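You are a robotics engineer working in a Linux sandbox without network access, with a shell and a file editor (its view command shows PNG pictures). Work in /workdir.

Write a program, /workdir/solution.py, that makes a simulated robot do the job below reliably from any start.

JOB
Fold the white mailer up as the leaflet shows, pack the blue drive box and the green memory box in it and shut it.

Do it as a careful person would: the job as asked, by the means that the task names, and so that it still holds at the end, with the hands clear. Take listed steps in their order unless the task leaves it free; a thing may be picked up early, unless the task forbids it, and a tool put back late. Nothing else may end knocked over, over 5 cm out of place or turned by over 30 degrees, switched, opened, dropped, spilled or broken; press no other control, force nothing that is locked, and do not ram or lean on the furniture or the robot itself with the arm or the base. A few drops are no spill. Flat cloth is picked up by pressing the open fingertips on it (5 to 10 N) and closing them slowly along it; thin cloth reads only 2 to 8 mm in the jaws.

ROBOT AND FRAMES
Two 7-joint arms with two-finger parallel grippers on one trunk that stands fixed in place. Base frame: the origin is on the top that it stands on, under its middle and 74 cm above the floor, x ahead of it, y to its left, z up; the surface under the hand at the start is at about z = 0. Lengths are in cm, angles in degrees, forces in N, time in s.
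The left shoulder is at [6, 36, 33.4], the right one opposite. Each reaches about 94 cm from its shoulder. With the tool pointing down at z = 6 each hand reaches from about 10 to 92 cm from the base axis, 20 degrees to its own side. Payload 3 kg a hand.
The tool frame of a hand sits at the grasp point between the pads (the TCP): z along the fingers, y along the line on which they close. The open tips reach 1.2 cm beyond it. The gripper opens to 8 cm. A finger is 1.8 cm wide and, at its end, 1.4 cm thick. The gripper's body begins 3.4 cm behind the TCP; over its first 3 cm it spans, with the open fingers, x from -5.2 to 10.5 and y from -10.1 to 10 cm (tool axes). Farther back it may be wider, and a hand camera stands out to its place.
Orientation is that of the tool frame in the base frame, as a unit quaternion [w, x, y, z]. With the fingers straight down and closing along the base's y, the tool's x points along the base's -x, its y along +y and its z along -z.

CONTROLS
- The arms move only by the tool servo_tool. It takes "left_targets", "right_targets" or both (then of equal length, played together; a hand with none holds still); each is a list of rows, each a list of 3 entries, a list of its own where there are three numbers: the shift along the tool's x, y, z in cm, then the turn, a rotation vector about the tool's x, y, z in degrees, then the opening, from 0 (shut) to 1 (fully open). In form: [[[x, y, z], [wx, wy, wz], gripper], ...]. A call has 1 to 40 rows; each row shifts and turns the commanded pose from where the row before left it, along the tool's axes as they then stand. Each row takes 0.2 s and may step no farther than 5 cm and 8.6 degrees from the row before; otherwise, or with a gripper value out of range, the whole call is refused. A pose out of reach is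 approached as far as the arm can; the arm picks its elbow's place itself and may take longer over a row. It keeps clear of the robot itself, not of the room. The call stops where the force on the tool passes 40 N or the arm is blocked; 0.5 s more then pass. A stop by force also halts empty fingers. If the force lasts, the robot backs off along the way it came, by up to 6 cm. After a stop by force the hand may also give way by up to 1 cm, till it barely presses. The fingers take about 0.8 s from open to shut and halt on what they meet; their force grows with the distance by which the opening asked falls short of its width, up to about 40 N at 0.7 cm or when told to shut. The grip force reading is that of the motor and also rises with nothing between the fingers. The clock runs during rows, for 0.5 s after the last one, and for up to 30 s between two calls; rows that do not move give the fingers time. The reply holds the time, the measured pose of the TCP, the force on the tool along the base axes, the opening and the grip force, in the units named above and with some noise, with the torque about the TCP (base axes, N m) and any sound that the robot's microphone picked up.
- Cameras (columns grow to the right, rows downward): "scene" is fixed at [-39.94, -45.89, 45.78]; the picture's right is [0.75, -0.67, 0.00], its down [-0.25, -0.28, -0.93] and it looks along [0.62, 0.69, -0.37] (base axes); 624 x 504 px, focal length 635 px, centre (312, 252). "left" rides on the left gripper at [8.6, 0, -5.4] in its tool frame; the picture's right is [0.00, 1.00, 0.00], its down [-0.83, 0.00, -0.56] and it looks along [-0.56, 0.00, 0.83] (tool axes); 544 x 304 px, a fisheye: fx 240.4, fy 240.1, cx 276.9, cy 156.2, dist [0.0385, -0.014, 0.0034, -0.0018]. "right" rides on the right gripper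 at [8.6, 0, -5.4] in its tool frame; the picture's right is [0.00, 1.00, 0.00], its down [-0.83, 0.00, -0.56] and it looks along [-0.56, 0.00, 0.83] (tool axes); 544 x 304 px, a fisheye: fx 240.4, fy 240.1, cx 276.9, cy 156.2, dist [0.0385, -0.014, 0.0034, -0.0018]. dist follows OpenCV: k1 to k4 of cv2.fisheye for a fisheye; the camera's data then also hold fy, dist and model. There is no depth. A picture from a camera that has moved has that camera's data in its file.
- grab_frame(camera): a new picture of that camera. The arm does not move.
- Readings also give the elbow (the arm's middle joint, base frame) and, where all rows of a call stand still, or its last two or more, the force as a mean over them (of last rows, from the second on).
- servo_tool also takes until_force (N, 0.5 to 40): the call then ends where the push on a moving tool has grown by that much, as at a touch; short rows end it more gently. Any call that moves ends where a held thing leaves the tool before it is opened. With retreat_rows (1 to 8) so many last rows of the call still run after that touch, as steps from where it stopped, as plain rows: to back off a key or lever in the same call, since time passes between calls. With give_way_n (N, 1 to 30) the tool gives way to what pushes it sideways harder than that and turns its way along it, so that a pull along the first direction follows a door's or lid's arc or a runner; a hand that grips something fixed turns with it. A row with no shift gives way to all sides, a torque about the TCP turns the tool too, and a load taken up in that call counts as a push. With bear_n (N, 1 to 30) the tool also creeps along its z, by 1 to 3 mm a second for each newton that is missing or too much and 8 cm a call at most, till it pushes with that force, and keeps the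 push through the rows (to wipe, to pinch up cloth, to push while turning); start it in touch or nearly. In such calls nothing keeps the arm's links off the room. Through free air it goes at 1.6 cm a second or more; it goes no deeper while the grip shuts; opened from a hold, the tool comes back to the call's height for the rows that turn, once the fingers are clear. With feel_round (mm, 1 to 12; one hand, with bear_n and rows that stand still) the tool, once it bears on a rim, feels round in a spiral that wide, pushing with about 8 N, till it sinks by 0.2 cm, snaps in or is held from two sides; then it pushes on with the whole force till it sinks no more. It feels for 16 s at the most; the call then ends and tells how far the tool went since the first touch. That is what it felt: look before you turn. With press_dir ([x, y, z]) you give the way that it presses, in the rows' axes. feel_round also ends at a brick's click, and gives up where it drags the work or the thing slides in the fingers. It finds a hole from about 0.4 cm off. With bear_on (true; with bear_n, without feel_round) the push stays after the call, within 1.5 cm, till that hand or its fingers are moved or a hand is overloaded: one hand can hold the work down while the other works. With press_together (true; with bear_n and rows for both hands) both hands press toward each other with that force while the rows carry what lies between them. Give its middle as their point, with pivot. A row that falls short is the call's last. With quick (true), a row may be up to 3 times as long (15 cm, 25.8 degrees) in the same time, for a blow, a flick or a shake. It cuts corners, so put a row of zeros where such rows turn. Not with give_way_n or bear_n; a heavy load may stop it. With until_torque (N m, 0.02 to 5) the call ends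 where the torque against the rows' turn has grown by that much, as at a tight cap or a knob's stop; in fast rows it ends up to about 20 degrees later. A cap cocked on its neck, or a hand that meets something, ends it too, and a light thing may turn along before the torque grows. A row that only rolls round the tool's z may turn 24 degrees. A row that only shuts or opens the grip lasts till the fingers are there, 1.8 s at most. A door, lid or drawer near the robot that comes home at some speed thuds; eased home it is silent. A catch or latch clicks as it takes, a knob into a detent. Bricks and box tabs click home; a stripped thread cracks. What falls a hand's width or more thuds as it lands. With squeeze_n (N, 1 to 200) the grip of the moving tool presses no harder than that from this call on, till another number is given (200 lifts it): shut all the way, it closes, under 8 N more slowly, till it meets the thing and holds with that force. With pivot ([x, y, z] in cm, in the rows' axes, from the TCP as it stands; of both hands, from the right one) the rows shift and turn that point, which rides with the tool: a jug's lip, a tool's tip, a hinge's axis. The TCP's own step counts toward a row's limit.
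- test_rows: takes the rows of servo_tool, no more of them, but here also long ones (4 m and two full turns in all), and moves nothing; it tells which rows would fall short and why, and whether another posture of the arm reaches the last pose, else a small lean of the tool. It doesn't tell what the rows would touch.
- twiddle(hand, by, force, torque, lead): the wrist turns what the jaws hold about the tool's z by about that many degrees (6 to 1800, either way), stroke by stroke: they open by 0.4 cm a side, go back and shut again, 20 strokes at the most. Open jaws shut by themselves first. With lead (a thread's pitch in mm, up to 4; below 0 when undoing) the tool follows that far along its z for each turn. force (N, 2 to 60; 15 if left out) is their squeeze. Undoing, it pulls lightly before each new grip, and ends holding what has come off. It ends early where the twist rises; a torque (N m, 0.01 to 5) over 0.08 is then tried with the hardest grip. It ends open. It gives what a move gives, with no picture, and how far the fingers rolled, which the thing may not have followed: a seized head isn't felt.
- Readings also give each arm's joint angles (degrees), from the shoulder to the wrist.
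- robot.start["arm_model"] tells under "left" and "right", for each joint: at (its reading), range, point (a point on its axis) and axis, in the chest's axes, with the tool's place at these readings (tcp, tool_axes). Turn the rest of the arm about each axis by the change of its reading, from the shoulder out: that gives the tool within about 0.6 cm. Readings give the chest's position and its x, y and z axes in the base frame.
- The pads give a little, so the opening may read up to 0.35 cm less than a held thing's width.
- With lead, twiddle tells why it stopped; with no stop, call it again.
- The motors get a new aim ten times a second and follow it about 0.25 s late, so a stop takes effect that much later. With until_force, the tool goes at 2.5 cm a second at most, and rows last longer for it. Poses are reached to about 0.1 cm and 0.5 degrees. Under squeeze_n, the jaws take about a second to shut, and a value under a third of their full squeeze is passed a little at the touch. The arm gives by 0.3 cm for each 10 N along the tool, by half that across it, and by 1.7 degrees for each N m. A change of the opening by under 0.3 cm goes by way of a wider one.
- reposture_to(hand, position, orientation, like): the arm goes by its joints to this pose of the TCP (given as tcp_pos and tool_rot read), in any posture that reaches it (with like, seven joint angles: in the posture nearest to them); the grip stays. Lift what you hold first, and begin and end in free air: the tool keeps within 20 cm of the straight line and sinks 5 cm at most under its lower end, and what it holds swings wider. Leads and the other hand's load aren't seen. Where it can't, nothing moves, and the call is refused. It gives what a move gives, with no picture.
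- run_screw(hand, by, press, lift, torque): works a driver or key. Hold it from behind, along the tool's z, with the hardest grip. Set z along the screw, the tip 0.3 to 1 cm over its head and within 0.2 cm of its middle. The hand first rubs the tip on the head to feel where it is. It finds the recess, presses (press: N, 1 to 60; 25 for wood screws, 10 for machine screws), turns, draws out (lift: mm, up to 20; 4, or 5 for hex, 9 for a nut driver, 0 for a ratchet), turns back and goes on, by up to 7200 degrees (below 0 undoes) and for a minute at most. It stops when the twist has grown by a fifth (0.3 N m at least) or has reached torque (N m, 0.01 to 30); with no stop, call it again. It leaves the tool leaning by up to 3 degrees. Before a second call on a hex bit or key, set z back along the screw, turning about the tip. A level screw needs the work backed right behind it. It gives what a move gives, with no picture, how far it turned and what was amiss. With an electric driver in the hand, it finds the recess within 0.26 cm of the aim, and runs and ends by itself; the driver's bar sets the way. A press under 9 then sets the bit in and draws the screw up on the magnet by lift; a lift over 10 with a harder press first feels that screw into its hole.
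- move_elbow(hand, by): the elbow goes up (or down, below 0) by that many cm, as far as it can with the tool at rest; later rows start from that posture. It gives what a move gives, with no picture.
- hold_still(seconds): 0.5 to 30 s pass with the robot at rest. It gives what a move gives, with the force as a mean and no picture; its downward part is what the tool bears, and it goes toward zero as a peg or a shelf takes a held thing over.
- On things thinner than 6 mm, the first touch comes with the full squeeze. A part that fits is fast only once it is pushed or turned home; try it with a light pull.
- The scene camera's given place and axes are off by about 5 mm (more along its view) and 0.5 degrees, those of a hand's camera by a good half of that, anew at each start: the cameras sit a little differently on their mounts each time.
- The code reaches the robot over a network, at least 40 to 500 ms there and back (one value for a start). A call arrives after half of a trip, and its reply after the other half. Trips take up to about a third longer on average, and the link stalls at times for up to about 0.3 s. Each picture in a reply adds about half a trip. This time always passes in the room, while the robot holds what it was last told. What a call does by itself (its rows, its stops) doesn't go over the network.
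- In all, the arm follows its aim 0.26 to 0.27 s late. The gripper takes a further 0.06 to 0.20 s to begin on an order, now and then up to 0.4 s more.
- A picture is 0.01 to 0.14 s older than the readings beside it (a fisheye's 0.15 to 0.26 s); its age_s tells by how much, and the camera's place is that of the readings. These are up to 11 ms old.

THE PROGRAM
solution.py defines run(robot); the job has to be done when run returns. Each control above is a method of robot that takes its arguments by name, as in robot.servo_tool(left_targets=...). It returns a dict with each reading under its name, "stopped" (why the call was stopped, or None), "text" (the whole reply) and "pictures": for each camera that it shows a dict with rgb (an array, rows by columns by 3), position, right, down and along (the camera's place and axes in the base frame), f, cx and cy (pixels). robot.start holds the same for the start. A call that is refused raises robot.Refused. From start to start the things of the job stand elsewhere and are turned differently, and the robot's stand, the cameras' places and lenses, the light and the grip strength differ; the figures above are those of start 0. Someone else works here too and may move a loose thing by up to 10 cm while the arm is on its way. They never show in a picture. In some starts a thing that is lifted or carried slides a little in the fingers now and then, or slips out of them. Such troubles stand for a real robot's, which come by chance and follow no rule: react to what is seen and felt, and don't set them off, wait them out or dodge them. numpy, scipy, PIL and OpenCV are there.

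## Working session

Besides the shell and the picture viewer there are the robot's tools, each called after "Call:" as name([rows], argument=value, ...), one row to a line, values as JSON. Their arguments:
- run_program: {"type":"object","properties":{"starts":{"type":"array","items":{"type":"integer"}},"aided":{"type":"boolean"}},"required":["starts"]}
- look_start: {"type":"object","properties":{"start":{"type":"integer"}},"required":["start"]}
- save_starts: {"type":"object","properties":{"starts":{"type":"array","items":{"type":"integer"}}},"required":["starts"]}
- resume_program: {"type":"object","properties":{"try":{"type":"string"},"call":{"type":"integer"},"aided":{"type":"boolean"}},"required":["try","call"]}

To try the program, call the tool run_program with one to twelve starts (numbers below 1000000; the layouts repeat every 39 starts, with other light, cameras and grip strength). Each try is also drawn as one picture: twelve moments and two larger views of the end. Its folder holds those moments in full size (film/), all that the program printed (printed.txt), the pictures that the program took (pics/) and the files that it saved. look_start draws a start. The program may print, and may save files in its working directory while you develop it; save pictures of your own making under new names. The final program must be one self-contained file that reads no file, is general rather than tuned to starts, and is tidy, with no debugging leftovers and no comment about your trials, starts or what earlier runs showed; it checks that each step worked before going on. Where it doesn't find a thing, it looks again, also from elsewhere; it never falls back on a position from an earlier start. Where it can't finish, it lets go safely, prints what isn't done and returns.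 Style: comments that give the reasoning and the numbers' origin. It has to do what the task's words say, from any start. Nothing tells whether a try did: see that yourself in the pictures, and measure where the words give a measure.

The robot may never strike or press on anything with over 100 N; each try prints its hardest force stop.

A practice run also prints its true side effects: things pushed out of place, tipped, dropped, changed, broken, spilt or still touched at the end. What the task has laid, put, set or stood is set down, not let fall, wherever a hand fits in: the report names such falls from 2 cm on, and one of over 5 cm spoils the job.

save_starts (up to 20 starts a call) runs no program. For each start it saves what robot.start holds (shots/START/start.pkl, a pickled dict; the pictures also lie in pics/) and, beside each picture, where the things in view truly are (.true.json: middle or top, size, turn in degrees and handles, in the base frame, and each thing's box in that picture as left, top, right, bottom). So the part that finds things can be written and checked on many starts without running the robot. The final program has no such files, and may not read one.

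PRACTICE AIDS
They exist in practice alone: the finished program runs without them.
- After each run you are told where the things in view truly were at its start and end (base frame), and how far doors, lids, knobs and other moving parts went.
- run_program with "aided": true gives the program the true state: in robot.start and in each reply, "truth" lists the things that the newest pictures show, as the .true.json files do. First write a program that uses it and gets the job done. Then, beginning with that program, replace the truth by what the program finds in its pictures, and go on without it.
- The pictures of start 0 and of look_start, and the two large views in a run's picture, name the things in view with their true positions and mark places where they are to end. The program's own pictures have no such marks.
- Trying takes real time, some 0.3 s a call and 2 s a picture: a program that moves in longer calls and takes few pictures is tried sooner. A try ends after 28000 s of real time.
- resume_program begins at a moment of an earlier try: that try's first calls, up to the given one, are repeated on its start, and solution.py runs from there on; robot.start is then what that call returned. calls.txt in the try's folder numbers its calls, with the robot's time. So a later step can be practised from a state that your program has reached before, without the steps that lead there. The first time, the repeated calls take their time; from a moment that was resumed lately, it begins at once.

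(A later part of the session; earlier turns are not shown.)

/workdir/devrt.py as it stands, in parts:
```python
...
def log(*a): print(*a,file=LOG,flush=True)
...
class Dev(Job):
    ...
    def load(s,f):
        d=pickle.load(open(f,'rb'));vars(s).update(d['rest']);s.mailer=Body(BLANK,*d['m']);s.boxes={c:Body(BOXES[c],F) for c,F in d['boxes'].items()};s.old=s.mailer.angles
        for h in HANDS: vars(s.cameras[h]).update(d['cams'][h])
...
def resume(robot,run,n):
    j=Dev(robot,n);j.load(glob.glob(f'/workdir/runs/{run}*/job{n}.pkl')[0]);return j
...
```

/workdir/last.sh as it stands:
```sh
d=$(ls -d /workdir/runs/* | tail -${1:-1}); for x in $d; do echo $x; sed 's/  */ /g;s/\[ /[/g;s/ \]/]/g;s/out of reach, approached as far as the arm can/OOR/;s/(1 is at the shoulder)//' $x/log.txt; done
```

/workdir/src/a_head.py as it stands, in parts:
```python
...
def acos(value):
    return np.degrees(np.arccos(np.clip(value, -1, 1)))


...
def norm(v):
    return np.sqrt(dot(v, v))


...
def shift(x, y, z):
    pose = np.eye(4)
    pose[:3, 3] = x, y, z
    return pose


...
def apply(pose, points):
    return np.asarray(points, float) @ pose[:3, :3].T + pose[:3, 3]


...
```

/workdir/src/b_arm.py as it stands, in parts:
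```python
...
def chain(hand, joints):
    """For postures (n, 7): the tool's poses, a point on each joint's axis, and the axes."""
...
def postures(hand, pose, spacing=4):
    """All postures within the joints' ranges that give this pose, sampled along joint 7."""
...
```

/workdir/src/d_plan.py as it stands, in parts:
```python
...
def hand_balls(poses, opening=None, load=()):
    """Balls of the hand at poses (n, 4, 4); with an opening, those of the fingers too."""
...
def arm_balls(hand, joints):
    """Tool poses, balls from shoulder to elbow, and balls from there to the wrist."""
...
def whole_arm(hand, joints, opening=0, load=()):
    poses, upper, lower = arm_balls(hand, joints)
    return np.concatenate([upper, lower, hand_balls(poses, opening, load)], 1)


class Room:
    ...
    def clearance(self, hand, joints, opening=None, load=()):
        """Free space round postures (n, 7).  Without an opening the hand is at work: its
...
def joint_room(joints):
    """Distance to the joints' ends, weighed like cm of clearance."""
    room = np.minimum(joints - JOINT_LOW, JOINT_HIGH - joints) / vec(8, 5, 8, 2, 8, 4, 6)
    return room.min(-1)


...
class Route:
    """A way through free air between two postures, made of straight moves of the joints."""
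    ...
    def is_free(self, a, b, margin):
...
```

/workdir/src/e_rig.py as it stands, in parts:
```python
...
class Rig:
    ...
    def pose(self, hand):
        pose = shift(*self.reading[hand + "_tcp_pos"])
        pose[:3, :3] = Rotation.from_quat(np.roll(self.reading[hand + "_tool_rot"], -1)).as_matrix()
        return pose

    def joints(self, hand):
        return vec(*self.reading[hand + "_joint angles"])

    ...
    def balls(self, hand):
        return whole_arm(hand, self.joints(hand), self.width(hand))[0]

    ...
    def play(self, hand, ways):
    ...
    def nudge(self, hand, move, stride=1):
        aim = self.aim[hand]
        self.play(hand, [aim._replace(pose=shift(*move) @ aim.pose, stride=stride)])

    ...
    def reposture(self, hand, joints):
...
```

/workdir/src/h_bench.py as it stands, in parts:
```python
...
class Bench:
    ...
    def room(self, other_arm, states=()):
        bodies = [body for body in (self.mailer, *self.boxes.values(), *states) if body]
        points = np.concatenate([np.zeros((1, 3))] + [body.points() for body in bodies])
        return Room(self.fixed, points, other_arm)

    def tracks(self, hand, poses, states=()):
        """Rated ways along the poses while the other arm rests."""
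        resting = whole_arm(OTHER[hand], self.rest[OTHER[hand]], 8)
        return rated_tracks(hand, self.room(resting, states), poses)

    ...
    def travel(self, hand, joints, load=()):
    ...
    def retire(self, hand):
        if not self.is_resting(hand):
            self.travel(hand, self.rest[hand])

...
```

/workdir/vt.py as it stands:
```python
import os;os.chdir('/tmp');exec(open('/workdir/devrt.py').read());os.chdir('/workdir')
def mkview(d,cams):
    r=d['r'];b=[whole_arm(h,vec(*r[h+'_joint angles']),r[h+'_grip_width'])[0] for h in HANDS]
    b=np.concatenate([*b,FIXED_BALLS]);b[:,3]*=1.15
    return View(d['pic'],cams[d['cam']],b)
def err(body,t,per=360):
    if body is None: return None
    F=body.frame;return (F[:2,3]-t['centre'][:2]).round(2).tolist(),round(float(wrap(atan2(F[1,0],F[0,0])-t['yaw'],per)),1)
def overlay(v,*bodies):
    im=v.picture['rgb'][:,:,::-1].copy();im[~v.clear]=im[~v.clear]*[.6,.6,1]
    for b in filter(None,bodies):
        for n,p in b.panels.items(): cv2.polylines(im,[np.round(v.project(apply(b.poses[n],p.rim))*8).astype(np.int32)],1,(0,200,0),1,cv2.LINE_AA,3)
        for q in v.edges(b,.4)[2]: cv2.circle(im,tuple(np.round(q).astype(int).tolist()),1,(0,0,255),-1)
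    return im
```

```bash
cd /workdir; cat >> s2.py <<'E'
def parts(h,q,o):
    p,u,l=arm_balls(h,vec(*q));hb=hand_balls(p,8);O=whole_arm(OTHER[h],vec(*o),8)[0];f=lambda a,b:round(float(gap(a,b)[0]),1)
    print(p[0,:3,3],'post u/l/h',f(u,POST_BALLS),f(l,POST_BALLS),f(hb,POST_BALLS),'ped',f(l,FIXED_BALLS[-14:]),f(hb,FIXED_BALLS[-14:]),'self',f(l,u[:,:4]),f(hb,u[:,:4]),'other',f(u,O),f(l,O),f(hb,O),'hand-fore',f(hb[:,:16],l[:,:4]))
E
cat > t2.py <<'E'
from s2 import *
o=[-13.6, 23.6, 64.5, 169.0, -25.4, 7.5, -11.3]
for q in([-44.2, 40.5, 71.4, 162.6, -56.2, 55.8, 6.1],[-45.0, 42.0, 72.0, 164.0, -59.0, 54.0, 6.0],[-48.0, 49.0, 75.0, 170.0, -70.0, 46.0, 7.0]): parts('right',q,o)
parts('left',o,q)
E
python t2.py; grep -h "out of reach" -r runs/*/log.txt runs/*/printed.txt 2>/dev/null | sed 's/[0-9.-]\+/N/g' | grep -o "(row N: [^;]*" | sort | uniq -c
```

```text
[ 20.8 -19.5   4.4] post u/l/h 26.4 24.6 13.9 ped 15.3 10.4 self 9.8 15.5 other 30.8 16.9 12.3 hand-fore 10.7
[ 19.8 -18.7   4.4] post u/l/h 26.5 23.9 13.3 ped 14.5 10.2 self 9.0 15.5 other 30.9 16.7 12.0 hand-fore 10.7
[ 14.6 -14.6   5.9] post u/l/h 26.9 21.7 10.8 ped 10.9 8.6 self 5.6 11.7 other 31.1 16.2 9.5 hand-fore 10.7
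[14.3  6.1  5.9] post u/l/h 23.2 13.3 3.6 ped 10.5 12.6 self 4.1 14.4 other 29.1 16.2 9.5 hand-fore 9.8
      3 (row N: joint N at its end (N is at the shoulder)
      4 (row N: joint N, N at its end (N is at the shoulder)
     15 (row N: the arm would meet the other arm
      3 (row N: the arm would meet the robot's body
```

```bash
cd /workdir; cat > t2.py <<'E'
from s2 import *
for q in([-44.2, 40.5, 71.4, 162.6, -56.2, 55.8, 6.1],[-45.0, 42.0, 72.0, 164.0, -59.0, 54.0, 6.0],[-48.0, 49.0, 75.0, 170.0, -70.0, 46.0, 7.0]):
    p=chain('right',vec(*q))[0];print(p[0,2],apply(p[0],[(x,y,1.22) for x in(-.89,.89) for y in(-5.34,-1.34,1.34,5.34)])[:,2])
def states(run):
    f=open(glob.glob(f'runs/{run}*/states.pkl')[0],'rb');o=[]
    try:
        while 1: o.append(pickle.load(f))
    except EOFError: return o
r=states('072')[-1];print(r['right_grip_width'],r['left_grip_width'],r['text'][-300:])
for r in states('071_start10')[-3:]: print(r['n'],r['left_joint angles'],r['left_tcp_pos'],r['left_grip_width'],r['right_joint angles'],r['right_tcp_pos'])
parts('left',r['left_joint angles'],r['right_joint angles']);parts('right',r['right_joint angles'],r['left_joint angles'])
E
python t2.py
```

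```text
[ 0.4  0.3 -0.9  4.4] [1.5 2.6 3.4 4.5 2.2 3.3 4.  5.2]
[ 0.3  0.3 -0.9  4.4] [1.4 2.6 3.4 4.5 2.  3.2 4.  5.1]
[ 0.1  0.3 -0.9  5.9] [3.  4.3 5.1 6.4 3.1 4.4 5.2 6.5]
0.01 0.02  0.4]
right_wrist_torque: [-0.02, -0.01, 0.0]
right_grip_width: 0.01
right_grip_force: 34.6
right_joint angles: [-44.2, 40.5, 71.4, 162.6, -56.2, 55.8, 6.1]
right_elbow: [27.98, -45.99, 55.63]
chest position: [0.01, -0.02, 33.39]
chest axes: [[1.0, 0.0001, 0.0], [-0.0001, 1.0, 0.0], [0.0, 0.0, 1.0]]
18 [-15.6, -30.1, 3.1, 141.3, -5.9, 101.8, -12.9] [31.1, 43.99, 36.68] 8.0 [64.4, 14.8, -60.4, 154.1, -143.9, -22.2, 36.7] [30.58, -29.76, 9.21]
20 [-15.6, -30.1, 3.1, 141.2, -5.9, 101.8, -12.9] [31.09, 44.01, 36.68] 8.0 [46.4, 18.8, -45.2, 156.4, -126.9, -16.6, 16.3] [30.48, -29.62, 5.33]
21 [-15.6, -30.1, 3.0, 141.3, -5.9, 101.8, -12.9] [31.08, 44.01, 36.68] 8.0 [32.6, -3.8, 20.2, 127.0, -104.9, -25.5, 46.1] [25.0, 16.04, 38.96]
[31.1 44.  36.7] post u/l/h 21.0 38.0 48.8 ped 24.1 18.3 self 18.4 18.8 other 12.9 16.2 15.9 hand-fore 8.5
[24.9 16.1 39. ] post u/l/h 22.4 27.4 19.0 ped 34.0 19.3 self 26.6 27.6 other 37.7 20.2 12.9 hand-fore 7.8
```

```bash
cd /workdir; cat >> s2.py <<'E'
def states(run):
    f=open(glob.glob(f'runs/{run}*/states.pkl')[0],'rb');o=[]
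    try:
        while 1: o.append(pickle.load(f))
    except EOFError: return o
E
cat > solution.py <<'E'
exec(open('/workdir/devrt.py').read())
@guard
def run(robot):
    j=resume(robot,'071_start8',95);rig=j.rig;j.retire('left');h='right'
    def P(x,y,z,a=0): return shift(x,y,z)@rz(a)@ry(180)
    def Q(p): c=postures(h,p,1);return c[np.abs(c-rig.joints(h)).sum(1).argmin()]
    for x,y,o in((30,0,0),(26,18,0),(26,18,8)):
        if y>0: x,y=42,-30
        rig.play(h,[rig.aim[h]._replace(opening=o)]);j.travel(h,j.tracks(h,[P(x,y,9)])[0][0,0])
        for z in np.arange(6,1.9,-.5):
            try: rig.reposture(h,Q(P(x,y,z)))
            except Mishap: break
        log('down',x,y,o,z);rig.nudge(h,(0,0,2-rig.pose(h)[2,3]))
        try: rig.reposture(h,Q(P(x,y,10)));log('up ok')
        except Mishap: rig.nudge(h,(0,0,8))
    j.travel(h,j.tracks(h,[P(22,0,8)])[0][0,0])
    for x in np.arange(20,11,-.5):
        try: rig.reposture(h,Q(P(x,0,8)))
        except Mishap: break
    log('post',x,gap(hand_balls(P(x,0,8)[None],8),POST_BALLS))
    R=np.random.default_rng(1);room=j.room(rig.balls('left'));n=0;O=[]
    while n<45:
        c=postures(h,shift(*R.uniform((10,-50,12),(40,30,35)))@rz(R.uniform(-180,180))@ry(180+R.uniform(-35,35)))
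        if not len(c): continue
        q=c[R.integers(len(c))];a=rig.joints(h)
        if room.clearance(h,q,8)[0]<4 or joint_room(q)<1 or not Route(h,room,a,q,8,()).is_free(a,q,4): continue
        n+=1
        try: rig.reposture(h,q);O.append((1,a,q,rig.joints(h)))
        except Mishap: O.append((0,a,q,a))
    pickle.dump(O,open('O.pkl','wb'))
E
```

```text
(no output)
```

Call:
resume_program(try="071_start8", call=95)

```text
start 8: the program ran to its end; ended at 437 s after 104 calls; force stops 0; side effects: none; picture: runs/073_start8/film.png
truly, at the start (base frame, cm): white mailer middle [8.9, -17.5, 0.2], turned -74.0 degrees; blue drive box middle [20.0, 11.1, 0.8], turned -78.0 degrees; white mailer inside top [9.3, -17.3, 0.3], turned -74.0 degrees; green memory box middle [34.5, -42.1, 0.8], turned -82.0 degrees; mailer leaflet middle [48.9, -5.1, 13.3], turned -70.0 degrees; mug middle [63.0, -65.0, 4.8], turned -50.0 degrees; insulating tape middle [66.0, -51.0, 1.0], turned -90.0 degrees; white mailer right lid wing middle [27.5, -22.4, 0.2], turned to 0.0 degrees (shut 90.0, open 0.0); white mailer right inner wall middle [13.8, -35.1, 0.2], turned to 0.0 degrees (shut 90.0, open 0.0); white mailer right back ear middle [19.7, -25.7, 0.2], turned to 0.0 degrees (shut 90.0, open 0.0); white mailer right wall top middle [13.0, -32.0, 0.2], turned to 0.0 degrees (shut 90.0, open 0.0); white mailer tuck flap middle [32.3, -10.9, 0.2], turned to -0.0 degrees (shut 90.0, open 0.0); white mailer right outer wall middle [12.1, -28.8, 0.2], turned to -0.0 degrees (shut 90.0, open 0.0)
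truly, at the end (base frame, cm): white mailer middle [6.5, 0.1, 0.2], turned -88.0 degrees; blue drive box middle [31.7, 21.2, 0.8], turned -45.0 degrees; white mailer inside top [6.9, 0.1, 0.3], turned -88.0 degrees; white mailer left lid wing middle [22.8, 10.4, 0.2], turned to 0.1 degrees (shut 90.0, open 0.0); white mailer tuck flap middle [30.8, 0.8, 0.2], turned to 0.3 degrees (shut 90.0, open 0.0); white mailer lid middle [23.0, 0.6, 0.2], turned to 0.0 degrees (shut 90.0, open 0.0); mailer leaflet middle [48.9, -5.1, 13.3], turned -70.0 degrees; white mailer left back ear middle [14.4, 11.2, 0.2], turned to 0.1 degrees (shut 90.0, open 0.0); white mailer back wall middle [14.9, 0.3, 0.2], turned to -0.0 degrees (shut 90.0, open 0.0); white mailer right lid wing middle [23.4, -9.3, 0.2], turned to 0.2 degrees (shut 90.0, open 0.0); white mailer left outer wall middle [6.2, 11.9, 0.2], turned to -0.0 degrees (shut 90.0, open 0.0); white mailer left wall top middle [6.1, 15.2, 0.2], turned to 0.0 degrees (shut 90.0, open 0.0); white mailer left inner wall middle [6.0, 18.4, 0.2], turned to 0.0 degrees (shut 90.0, open 0.0); white mailer right back ear middle [15.0, -10.5, 0.2], turned to 0.1 degrees (shut 90.0, open 0.0); white mailer left front ear middle [-2.0, 10.7, 0.2], turned to 0.0 degrees (shut 90.0, open 0.0); white mailer right outer wall middle [6.8, -11.7, 0.2], turned to 0.0 degrees (shut 90.0, open 0.0)
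truly, parts that move: white mailer right lid wing turns from 90 (shut) to 0 (open) degrees: 0 at the start, 0 to 0.2 on the way, 0.2 at the end; white mailer right inner wall turns from 90 (shut) to 0 (open) degrees: 0 at the start, 0 to 0 on the way, 0 at the end; white mailer right back ear turns from 90 (shut) to 0 (open) degrees: 0 at the start, 0 to 0.1 on the way, 0.1 at the end; white mailer right wall top turns from 90 (shut) to 0 (open) degrees: 0 at the start, 0 to 0 on the way, 0 at the end; white mailer tuck flap turns from 90 (shut) to 0 (open) degrees: -0 at the start, -0 to 0.3 on the way, 0.3 at the end; white mailer right outer wall turns from 90 (shut) to 0 (open) degrees: -0 at the start, -0 to -0 on the way, 0 at the end; white mailer back wall turns from 90 (shut) to 0 (open) degrees: -0 at the start, -0 to -0 on the way, -0 at the end; white mailer lid turns from 90 (shut) to 0 (open) degrees: 0 at the start, 0 to 0 on the way, 0 at the end
```

```bash
cd /workdir; ./last.sh | grep -v 'posture\|REFUSED' | cut -c1-200; cat > t2.py <<'E'
from s2 import *
for ok,a,q,e in sorted(pickle.load(open(glob.glob('runs/073*/O.pkl')[0],'rb')),key=lambda o:o[0]):
    J=np.linspace(a,q,40);P=chain('right',J)[0];t=P[:,:3,3]
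    print(ok,'%.0f %.1f %.0f %.0f %.0f'%(norm(t-np.linspace(t[0],t[-1],40)).max(),min(t[0,2],t[-1,2])-t[:,2].min(),abs(q-a).max(),acos(-P[:,2,2]).max(),ok*abs(q-e).max()),*([] if ok else [a.round(),q.round()]),end=' | ' if ok else '\n')
E
python t2.py
```

```text
/workdir/runs/073_start8
down 30 0 0 2.0
up ok
down 42 -30 0 2.0
up ok
down 42 -30 8 2.0
up ok
post 11.5 [-0.6]
1 9 0.0 81 21 4 | 1 1 0.0 141 21 0 | 1 6 0.0 140 9 1 | 1 2 0.0 99 33 5 | 1 6 0.0 181 33 5 | 1 1 0.0 49 33 4 | 1 7 0.0 163 33 3 | 1 5 2.9 218 33 4 | 1 5 0.0 245 33 8 | 1 4 0.0 85 33 5 | 1 5 0.0 52 4 2 | 1 8 0.0 78 34 3 | 1 8 3.3 119 33 1 | 1 16 0.0 167 51 3 | 1 13 0.0 175 28 5 | 1 10 0.0 87 28 1 | 1 8 0.0 80 27 2 | 1 8 0.0 85 17 0 | 1 8 0.0 240 4 2 | 1 1 0.0 101 31 0 | 1 1 0.0 76 31 2 | 1 1 0.0 91 27 1 | 1 4 0.0 184 27 4 | 1 2 0.0 284 13 2 | 1 7 0.0 70 34 5 | 1 9 0.0 71 34 4 | 1 2 0.0 157 30 2 | 1 2 0.0 45 12 0 | 1 2 0.0 92 34 0 | 1 1 0.0 44 34 3 | 1 6 0.0 92 12 1 | 1 4 0.0 133 22 2 | 1 5 0.0 158 22 4 | 1 7 1.9 93 28 0 | 1 13 0.0 92 13 3 | 1 3 2.2 193 13 1 | 1 15 0.0 103 25 1 | 1 1 0.0 240 28 0 | 1 12 0.0 220 38 8 | 1 8 0.0 92 27 1 | 1 12 0.0 161 27 5 | 1 1 0.0 18 34 1 | 1 6 0.0 183 34 3 | 1 7 0.0 85 13 2 | 1 7 2.8 278 15 3 | 
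```

```bash
cd /workdir; cat > solution.py <<'E'
exec(open('/workdir/devrt.py').read())
@guard
def run(robot):
    j=resume(robot,'071_start8',95);rig=j.rig;h='right'
    L=vec(-13.6, 23.6, 64.5, 169.0, -25.4, 7.5, -11.3);a=vec(-44.2, 40.5, 71.4, 162.6, -56.2, 55.8, 6.1);g=vec(-48.0, 49.0, 75.0, 170.0, -70.0, 46.0, 7.0)
    def T(tag,h,q):
        try: rig.reposture(h,q);log(tag,'ok',rig.joints(h),gap(rig.balls('left')[None],rig.balls('right')))
        except Mishap: log(tag,'no')
    for k in HANDS: rig.play(k,[rig.aim[k]._replace(opening=0)])
    j.retire('left');j.travel(h,a);T('alone',h,g)
    try: j.travel('left',L)
    except Mishap: log('left no')
    T('back',h,a);T('both',h,g)
    rig.play(h,[Way(chain(h,g)[0][0],0)]);log(rig.joints(h));T('both2',h,g);T('back',h,a)
    rig.play(h,[rig.aim[h]._replace(opening=1)]);T('right open',h,g)
    rig.play('left',[rig.aim['left']._replace(opening=1)]);T('left open',h,g)
E
```

```text
(no output)
```

Call:
resume_program(try="071_start8", call=95)

```text
start 8: the program ran to its end; ended at 221 s after 18 calls; force stops 0; side effects: none; picture: runs/074_start8/film.png
truly, at the start (base frame, cm): white mailer middle [8.9, -17.5, 0.2], turned -74.0 degrees; blue drive box middle [20.0, 11.1, 0.8], turned -78.0 degrees; white mailer inside top [9.3, -17.3, 0.3], turned -74.0 degrees; green memory box middle [34.5, -42.1, 0.8], turned -82.0 degrees; mailer leaflet middle [48.9, -5.1, 13.3], turned -70.0 degrees; mug middle [63.0, -65.0, 4.8], turned -50.0 degrees; insulating tape middle [66.0, -51.0, 1.0], turned -90.0 degrees; white mailer right lid wing middle [27.5, -22.4, 0.2], turned to 0.0 degrees (shut 90.0, open 0.0); white mailer right inner wall middle [13.8, -35.1, 0.2], turned to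 0.0 degrees (shut 90.0, open 0.0); white mailer right back ear middle [19.7, -25.7, 0.2], turned to 0.0 degrees (shut 90.0, open 0.0); white mailer right wall top middle [13.0, -32.0, 0.2], turned to 0.0 degrees (shut 90.0, open 0.0); white mailer tuck flap middle [32.3, -10.9, 0.2], turned to -0.0 degrees (shut 90.0, open 0.0); white mailer right outer wall middle [12.1, -28.8, 0.2], turned to -0.0 degrees (shut 90.0, open 0.0)
truly, at the end (base frame, cm): white mailer middle [6.5, 0.1, 0.2], turned -88.0 degrees; blue drive box middle [31.7, 21.2, 0.8], turned -45.0 degrees; white mailer inside top [6.9, 0.1, 0.3], turned -88.0 degrees; green memory box middle [34.5, -42.1, 0.8], turned -82.0 degrees; white mailer left back ear middle [14.4, 11.2, 0.2], turned to 0.1 degrees (shut 90.0, open 0.0); white mailer back wall middle [14.9, 0.3, 0.2], turned to -0.0 degrees (shut 90.0, open 0.0); white mailer left lid wing middle [22.8, 10.4, 0.2], turned to 0.1 degrees (shut 90.0, open 0.0); white mailer right lid wing middle [23.4, -9.3, 0.2], turned to 0.2 degrees (shut 90.0, open 0.0); white mailer right back ear middle [15.0, -10.5, 0.2], turned to 0.1 degrees (shut 90.0, open 0.0); white mailer left outer wall middle [6.2, 11.9, 0.2], turned to -0.0 degrees (shut 90.0, open 0.0); white mailer lid middle [23.0, 0.6, 0.2], turned to 0.0 degrees (shut 90.0, open 0.0); white mailer left wall top middle [6.1, 15.2, 0.2], turned to 0.0 degrees (shut 90.0, open 0.0); white mailer right inner wall middle [7.0, -18.2, 0.2], turned to 0.0 degrees (shut 90.0, open 0.0); white mailer right wall top middle [6.9, -15.0, 0.2], turned to 0.0 degrees (shut 90.0, open 0.0); white mailer left inner wall middle [6.0, 18.4, 0.2], turned to 0.0 degrees (shut 90.0, open 0.0); white mailer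 right outer wall middle [6.8, -11.7, 0.2], turned to 0.0 degrees (shut 90.0, open 0.0)
truly, parts that move: white mailer right lid wing turns from 90 (shut) to 0 (open) degrees: 0 at the start, 0 to 0.2 on the way, 0.2 at the end; white mailer right inner wall turns from 90 (shut) to 0 (open) degrees: 0 at the start, 0 to 0 on the way, 0 at the end; white mailer right back ear turns from 90 (shut) to 0 (open) degrees: 0 at the start, 0 to 0.1 on the way, 0.1 at the end; white mailer right wall top turns from 90 (shut) to 0 (open) degrees: 0 at the start, 0 to 0 on the way, 0 at the end; white mailer tuck flap turns from 90 (shut) to 0 (open) degrees: -0 at the start, -0 to 0.3 on the way, 0.3 at the end; white mailer right outer wall turns from 90 (shut) to 0 (open) degrees: -0 at the start, -0 to -0 on the way, 0 at the end; white mailer back wall turns from 90 (shut) to 0 (open) degrees: -0 at the start, -0 to -0 on the way, -0 at the end; white mailer lid turns from 90 (shut) to 0 (open) degrees: 0 at the start, 0 to 0 on the way, 0 at the end
```

```bash
cd /workdir; ./last.sh | grep -v 'posture\|REFUSED' | cut -c1-200
```

```text
/workdir/runs/074_start8
alone no
back ok [-44.4 40.5 71.5 162.7 -56.4 55.7 6.3] [12.4]
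both no
[4.2 -2.9 64.9 173.6 43.1 25.9 -66.9]
both2 no
back ok [-44.3 40.5 71.4 162.7 -56.3 55.7 6.3] [12.3]
right open no
left open no
```

```bash
cd /workdir; wc -l src/*.py devrt.py s2.py dev.py
```

```text
  109 src/a_head.py
   87 src/b_arm.py
   87 src/c_card.py
  164 src/d_plan.py
  120 src/e_rig.py
  298 src/f_see.py
  180 src/g_strokes.py
  190 src/h_bench.py
  179 src/i_move.py
  110 src/j_job.py
   67 devrt.py
   35 s2.py
  238 dev.py
 1864 total
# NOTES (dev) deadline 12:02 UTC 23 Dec
## Geometry, mailer frame M (x right, y toward lid; yaw = truth yaw), cm, card 0.3 thick, hinges at z=.15
base 17.6x10.8; front hinge y=-5.4 to -11.22 (notch r1); back hinge 5.4; lid hinge 11.3; tuck hinge 21.75 to 26.95 (x+-7.15); lid x+-7.7, wings to 12.55 (y15.8..19.1 at tip)
ears hinge x=8.5 to 13.35; outer hinge 8.83, top 14.73, inner 15.4 to 20.9 (+tabs 21.15); slots x=8.08,|y|1.7..3.9
leaflet: 2 front/back up, 3 ears in, 4 sides up, 5 roll over, 6 wings+tuck in, 7 shut
Families: A yaw~-90 (lid away, centre x4-14,|y|8-19, leaflet centre x45-58, 42x19x26.5 leaning back); B yaw~+90 (lid to post, table edge x~41, leaflet behind). Flat blank may lie UNDER post (r5 at origin)/arm bases.
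blue 10.5x4.5x1.6, green 8.8x4.6x1.6
## Hand (tool axes): finger x+-.89 (1.07 at z-3), outer y 1.34 (z>-.5) 1.63(-1) 2.03(-1.5) 2.4(-2.5); body from z-3.4: x+-1.8 y+-10.1; black box x to -5.2 z<-4.4; camera x 9.7(z-5)..10.9(-7); wrist r4.4
joint 7 centred when camera points outward (left: +y, right: -y), +-164
## Behaviour
commanded pose persists across calls; any stop relaxes BOTH hands (cmd lies on row line). stiffness 33N/cm along, ~25-30 N/cm sideways seen. servo_tool gives no pictures. truth lists parts seen in newest pic of each camera, with current values.
friction lift of edge works (push 5-7N on edge, move on arc). crease set = .655*max-7.7deg, no creep; ear force ~1N at 4cm
```

```bash
cd /workdir; cat src/a_head.py src/b_arm.py src/c_card.py
```

```text
"""Fold the white mailer, pack the blue and the green box in it and shut it.

Lengths are in cm, angles in degrees, forces in N.  A pose is a 4 x 4 matrix.
"""
import re
from itertools import product, takewhile
from typing import NamedTuple

import cv2
import numpy as np
from scipy.spatial import cKDTree
from scipy.spatial.transform import Rotation

HANDS = ("left", "right")
SIDE = {"left": 1, "right": -1}  # sign of base y on that arm's side
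OTHER = {"left": "right", "right": "left"}


class Unfinished(Exception):
    """A step failed and its retries are used up."""


# ---------------------------------------------------------------- geometry

def vec(*values):
    return np.array(values, float)


def cos(angle):
    return np.cos(np.radians(angle))


def sin(angle):
    return np.sin(np.radians(angle))


def atan2(y, x):
    return np.degrees(np.arctan2(y, x))


def acos(value):
    return np.degrees(np.arccos(np.clip(value, -1, 1)))


def wrap(angle, period=360):
    return (angle + period / 2) % period - period / 2


def norm(v):
    return np.sqrt(dot(v, v))


def dot(a, b):
    return np.sum(np.multiply(a, b), axis=-1)


def unit(v):
    return v / (norm(v)[..., None] + 1e-12)


def shift(x, y, z):
    pose = np.eye(4)
    pose[:3, 3] = x, y, z
    return pose


def turn(rotation_vector):
    pose = np.eye(4)
    pose[:3, :3] = cv2.Rodrigues(np.radians(vec(*rotation_vector)))[0]
    return pose


def rx(angle):
    return turn((angle, 0, 0))


def ry(angle):
    return turn((0, angle, 0))


def rz(angle):
    return turn((0, 0, angle))


def on_table(x, y, yaw):
    return shift(x, y, 0) @ rz(yaw)


def inverse(pose):
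    return np.linalg.inv(pose)


def apply(pose, points):
    return np.asarray(points, float) @ pose[:3, :3].T + pose[:3, 3]


def step_between(a, b):
    """Shift and rotation vector that lead from pose a to pose b, in a's axes."""
    rotation = Rotation.from_matrix(a[:3, :3].T @ b[:3, :3])
    return (b[:3, 3] - a[:3, 3]) @ a[:3, :3], rotation.as_rotvec(degrees=True)


def line(a, b, stride, swing):
    """Poses after a up to b, at most `stride` cm and `swing` degrees apart."""
    move, rotation = step_between(a, b)
    count = int(np.ceil(max(norm(move) / stride, norm(rotation) / swing, 1)))
    return [a @ shift(*move * k / count) @ turn(rotation * k / count) for k in range(1, count + 1)]


# ---------------------------------------------------------------- the arms
# Link lengths and joint ranges are those of robot.start["arm_model"].  The left arm's
# readings mirror the right arm's, so one chain serves both.

SHOULDER = vec(6, -36, 33.4)
UPPER_ARM, FOREARM, ELBOW_OFFSET, WRIST_OFFSET, HAND_LENGTH = 31.6, 38.4, 8.25, 8.8, 20.7
JOINT_LOW = vec(-164, -99, -164, 6, -164, -33, -209)
JOINT_HIGH = vec(164, 99, 164, 174, 164, 179, 119)
MIRROR = {"left": vec(1, -1, 1), "right": vec(1, 1, 1)}


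def swung(v, axis, angle):
    """v, at right angles to the axis, turned about it."""
    return v * cos(angle)[..., None] + np.cross(axis, v) * sin(angle)[..., None]


def angle_about(axis, a, b):
    return atan2(dot(np.cross(a, b), axis), dot(a, b))


def chain(hand, joints):
    """For postures (n, 7): the tool's poses, a point on each joint's axis, and the axes."""
    q = np.atleast_2d(joints).T
    axes = [np.tile(vec(0, 1, 0), (q.shape[1], 1)), np.tile(vec(0, 0, 1), (q.shape[1], 1))]
    # Each axis is the last but one, turned about the last; joint 6 counts the same way as 4.
    for angle in q:
        axes.append(swung(axes[-2], axes[-1], angle))
    tool_y, axes = axes[-1], np.stack(axes[1:-1], 1)
    z3, z4, z5, z6, z7 = axes[:, 2], axes[:, 3], axes[:, 4], axes[:, 5], axes[:, 6]
    shoulder = SHOULDER + 0 * z3
    elbow = shoulder + UPPER_ARM * z3 + ELBOW_OFFSET * np.cross(z4, z3)
    wrist = elbow + FOREARM * z5 - ELBOW_OFFSET * np.cross(z4, z5)
    flange = wrist + WRIST_OFFSET * np.cross(z7, z6)
    mirror = MIRROR[hand]
    poses = np.tile(np.eye(4), (len(z3), 1, 1))
    columns = np.cross(tool_y, z7), tool_y * mirror[1], z7, flange + HAND_LENGTH * z7
    poses[:, :3] = np.stack(columns, -1) * mirror[:, None]
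    points = np.stack([shoulder, shoulder, shoulder, elbow, wrist, wrist, flange], 1)
    return poses, points * mirror, axes * mirror


def postures(hand, pose, spacing=4):
    """All postures within the joints' ranges that give this pose, sampled along joint 7."""
    mirror = MIRROR[hand]
    x, y, z, tcp = pose[:3].T * mirror
    y = y * mirror[1]
    q7 = np.repeat(np.arange(JOINT_LOW[6], JOINT_HIGH[6], spacing), 4)
    wrist_branch = np.resize([1, 1, -1, -1], len(q7))
    shoulder_branch = np.resize([1, -1], len(q7))
    offset = np.outer(sin(q7), y) - np.outer(cos(q7), x)
    z6 = np.outer(sin(q7), x) + np.outer(cos(q7), y)
    reach = tcp - HAND_LENGTH * z - WRIST_OFFSET * offset - SHOULDER
    span, toward = norm(reach), unit(reach)
    # The triangle shoulder, elbow, wrist fixes joint 4 and the forearm's angle to its base line.
    upper, fore = np.hypot(UPPER_ARM, ELBOW_OFFSET), np.hypot(FOREARM, ELBOW_OFFSET)
    q4 = (180 + atan2(ELBOW_OFFSET, UPPER_ARM) + atan2(ELBOW_OFFSET, FOREARM)
          - acos((upper ** 2 + fore ** 2 - span ** 2) / (2 * upper * fore)))
    slant = acos((fore ** 2 + span ** 2 - upper ** 2) / (2 * fore * span))
    slant += atan2(ELBOW_OFFSET, FOREARM)
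    ratio = cos(slant) / np.hypot(toward @ z, dot(toward, offset))
    q6 = wrap(atan2(dot(toward, offset), toward @ z) + wrist_branch * acos(ratio))
    z5 = np.outer(cos(q6), z) + sin(q6)[:, None] * offset
    z4 = unit(np.cross(toward, z5))
    z3 = swung(z5, z4, -q4)
    q1 = atan2(z3[:, 1] * shoulder_branch, z3[:, 0] * shoulder_branch)
    z2 = np.stack([-sin(q1), cos(q1), 0 * q1], 1)
    q = np.stack([q1, shoulder_branch * acos(z3[:, 2]), angle_about(z3, z2, z4), q4,
                  angle_about(z5, z4, z6), q6, q7], 1)
    return q[(np.abs(ratio) < 1) & np.all((q > JOINT_LOW) & (q < JOINT_HIGH), 1)]


def follow(hand, joints, poses):
    """How postures (n, 7) go along tool poses with the least joint motion, as the servo does."""
    q, track = np.array(joints, float), []
    for pose in poses:
        for _ in range(2):
            now, points, axes = chain(hand, q)
            axes = axes * MIRROR[hand][1]
            twist = np.cross(now[:, :3, :3], pose[:3, :3], axisa=1, axisb=0).sum(1) / 2
            error = np.concatenate([(pose[:3, 3] - now[:, :3, 3]) / 20, twist], 1)
            jacobian = np.concatenate([np.cross(axes, now[:, None, :3, 3] - points) / 20, axes], 2)
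            gram = jacobian.transpose(0, 2, 1) @ jacobian + 1e-4 * np.eye(6)
            q = q + np.degrees(jacobian @ np.linalg.solve(gram, error[..., None]))[..., 0]
        track.append(q)
    return np.stack(track, 1)


# ---------------------------------------------------------------- the mailer
# Mailer frame: origin under the middle of the bottom, x to the right, y toward the lid.
# The outlines are those of the flat blank, measured on rectified pictures.  Panels at the
# two sides are keyed (name, side), with side +1 for right and -1 for left.

CARD = 0.3  # thickness; the creases lie in its middle


class Panel:
    """A flat convex slab that turns on its parent about a crease."""

    def __init__(self, outline, parent=None, crease=(0, 0), axis=(0, 0, 0), thickness=CARD):
        self.parent, self.axis, self.half = parent, vec(*axis), thickness / 2
        self.crease = vec(*crease, self.half)
        corners = np.array([(x, y, self.half) for x, y in outline])
        rim = []  # points along the outline, each with its tangent and its outward normal
        for a, b in zip(corners, np.roll(corners, -1, 0)):
            outward = np.cross(unit(b - a), (0, 0, 1))
            outward *= np.sign(outward @ (a - corners.mean(0)))
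            rim += [(point, unit(b - a), outward)
                    for point in np.linspace(a, b, int(norm(b - a) / 0.6) + 1, endpoint=False)]
        self.rim, self.tangents, self.outward = np.array(rim).transpose(1, 0, 2)
        grid = np.mgrid[-21:22, -11:28, self.half:self.half + 0.5].reshape(3, -1).T
        inside = np.all(dot(grid[:, None] - self.rim, self.outward) < 0, 1)
        self.points = np.concatenate([self.rim, grid[inside]])


def rectangle(x0, x1, y0, y1):
    return [(x0, y0), (x1, y0), (x1, y1), (x0, y1)]


def blank():
    tuck = [(-7.15, 21.75), (7.15, 21.75), (7.15, 25.3), (5.5, 26.95), (-5.5, 26.95), (-7.15, 25.3)]
    panels = {
        "bottom": Panel(rectangle(-8.83, 8.83, -5.4, 5.4)),
        "front": Panel(rectangle(-8.5, 8.5, -11.22, -5.4), "bottom", (0, -5.4), (-1, 0, 0)),
        "back": Panel(rectangle(-8.5, 8.5, 5.4, 11.3), "bottom", (0, 5.4), (1, 0, 0)),
        "lid": Panel(rectangle(-7.7, 7.7, 11.3, 21.75), "back", (0, 11.3), (1, 0, 0)),
        "tuck": Panel(tuck, "lid", (0, 21.75), (1, 0, 0)),
    }
    ear = [(8.5, 5.65), (13.35, 5.65), (13.35, 9.35), (10.9, 10.85), (8.5, 10.95)]
    wing = [(7.7, 11.45), (9, 11.8), (10.3, 12.7), (12.55, 15.8), (12.55, 19.1), (7.7, 20.8)]
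    for side in (1, -1):
        for name, parent, outline in (
                ("front ear", "front", [(x, -y) for x, y in ear]),
                ("back ear", "back", ear),
                ("wing", "lid", wing),
                ("outer", "bottom", rectangle(8.83, 14.73, -5.45, 5.45)),
                ("top", ("outer", side), rectangle(14.73, 15.4, -5.05, 5.05)),
                ("inner", ("top", side), [(15.4, -5.05), (21, -4.75), (21, 4.75), (15.4, 5.05)])):
            outline = [(side * x, y) for x, y in outline]
            panels[name, side] = Panel(outline, parent, outline[0], (0, -side, 0))
    return panels


BLANK = blank()
BOX_SIZE = {"blue": (10.5, 4.5, 1.6), "green": (8.8, 4.6, 1.6)}
BOXES = {colour: {"box": Panel(rectangle(-a / 2, a / 2, -b / 2, b / 2), thickness=height)}
         for colour, (a, b, height) in BOX_SIZE.items()}


class Body:
    """The mailer or a box as it is believed to be: its frame and the angles of its creases."""

    def __init__(self, panels, frame, angles=None):
        self.panels, self.frame = panels, frame
        self.angles = {name: 0.0 for name in panels} | (angles or {})
        self.poses = {None: frame}
        for name, panel in panels.items():
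            fold = turn(panel.axis * self.angles[name])
            fold[:3, 3] = panel.crease - fold[:3, :3] @ panel.crease
            self.poses[name] = self.poses[panel.parent] @ fold

    def at(self, frame):
        return Body(self.panels, frame, self.angles)

    def moved(self, x, y, yaw):
        return self.at(self.frame @ on_table(x, y, yaw))

    def folded(self, angles):
        return Body(self.panels, self.frame, self.angles | angles)

    def points(self):
        return np.concatenate([apply(self.poses[name], panel.points)
                               for name, panel in self.panels.items()])
```

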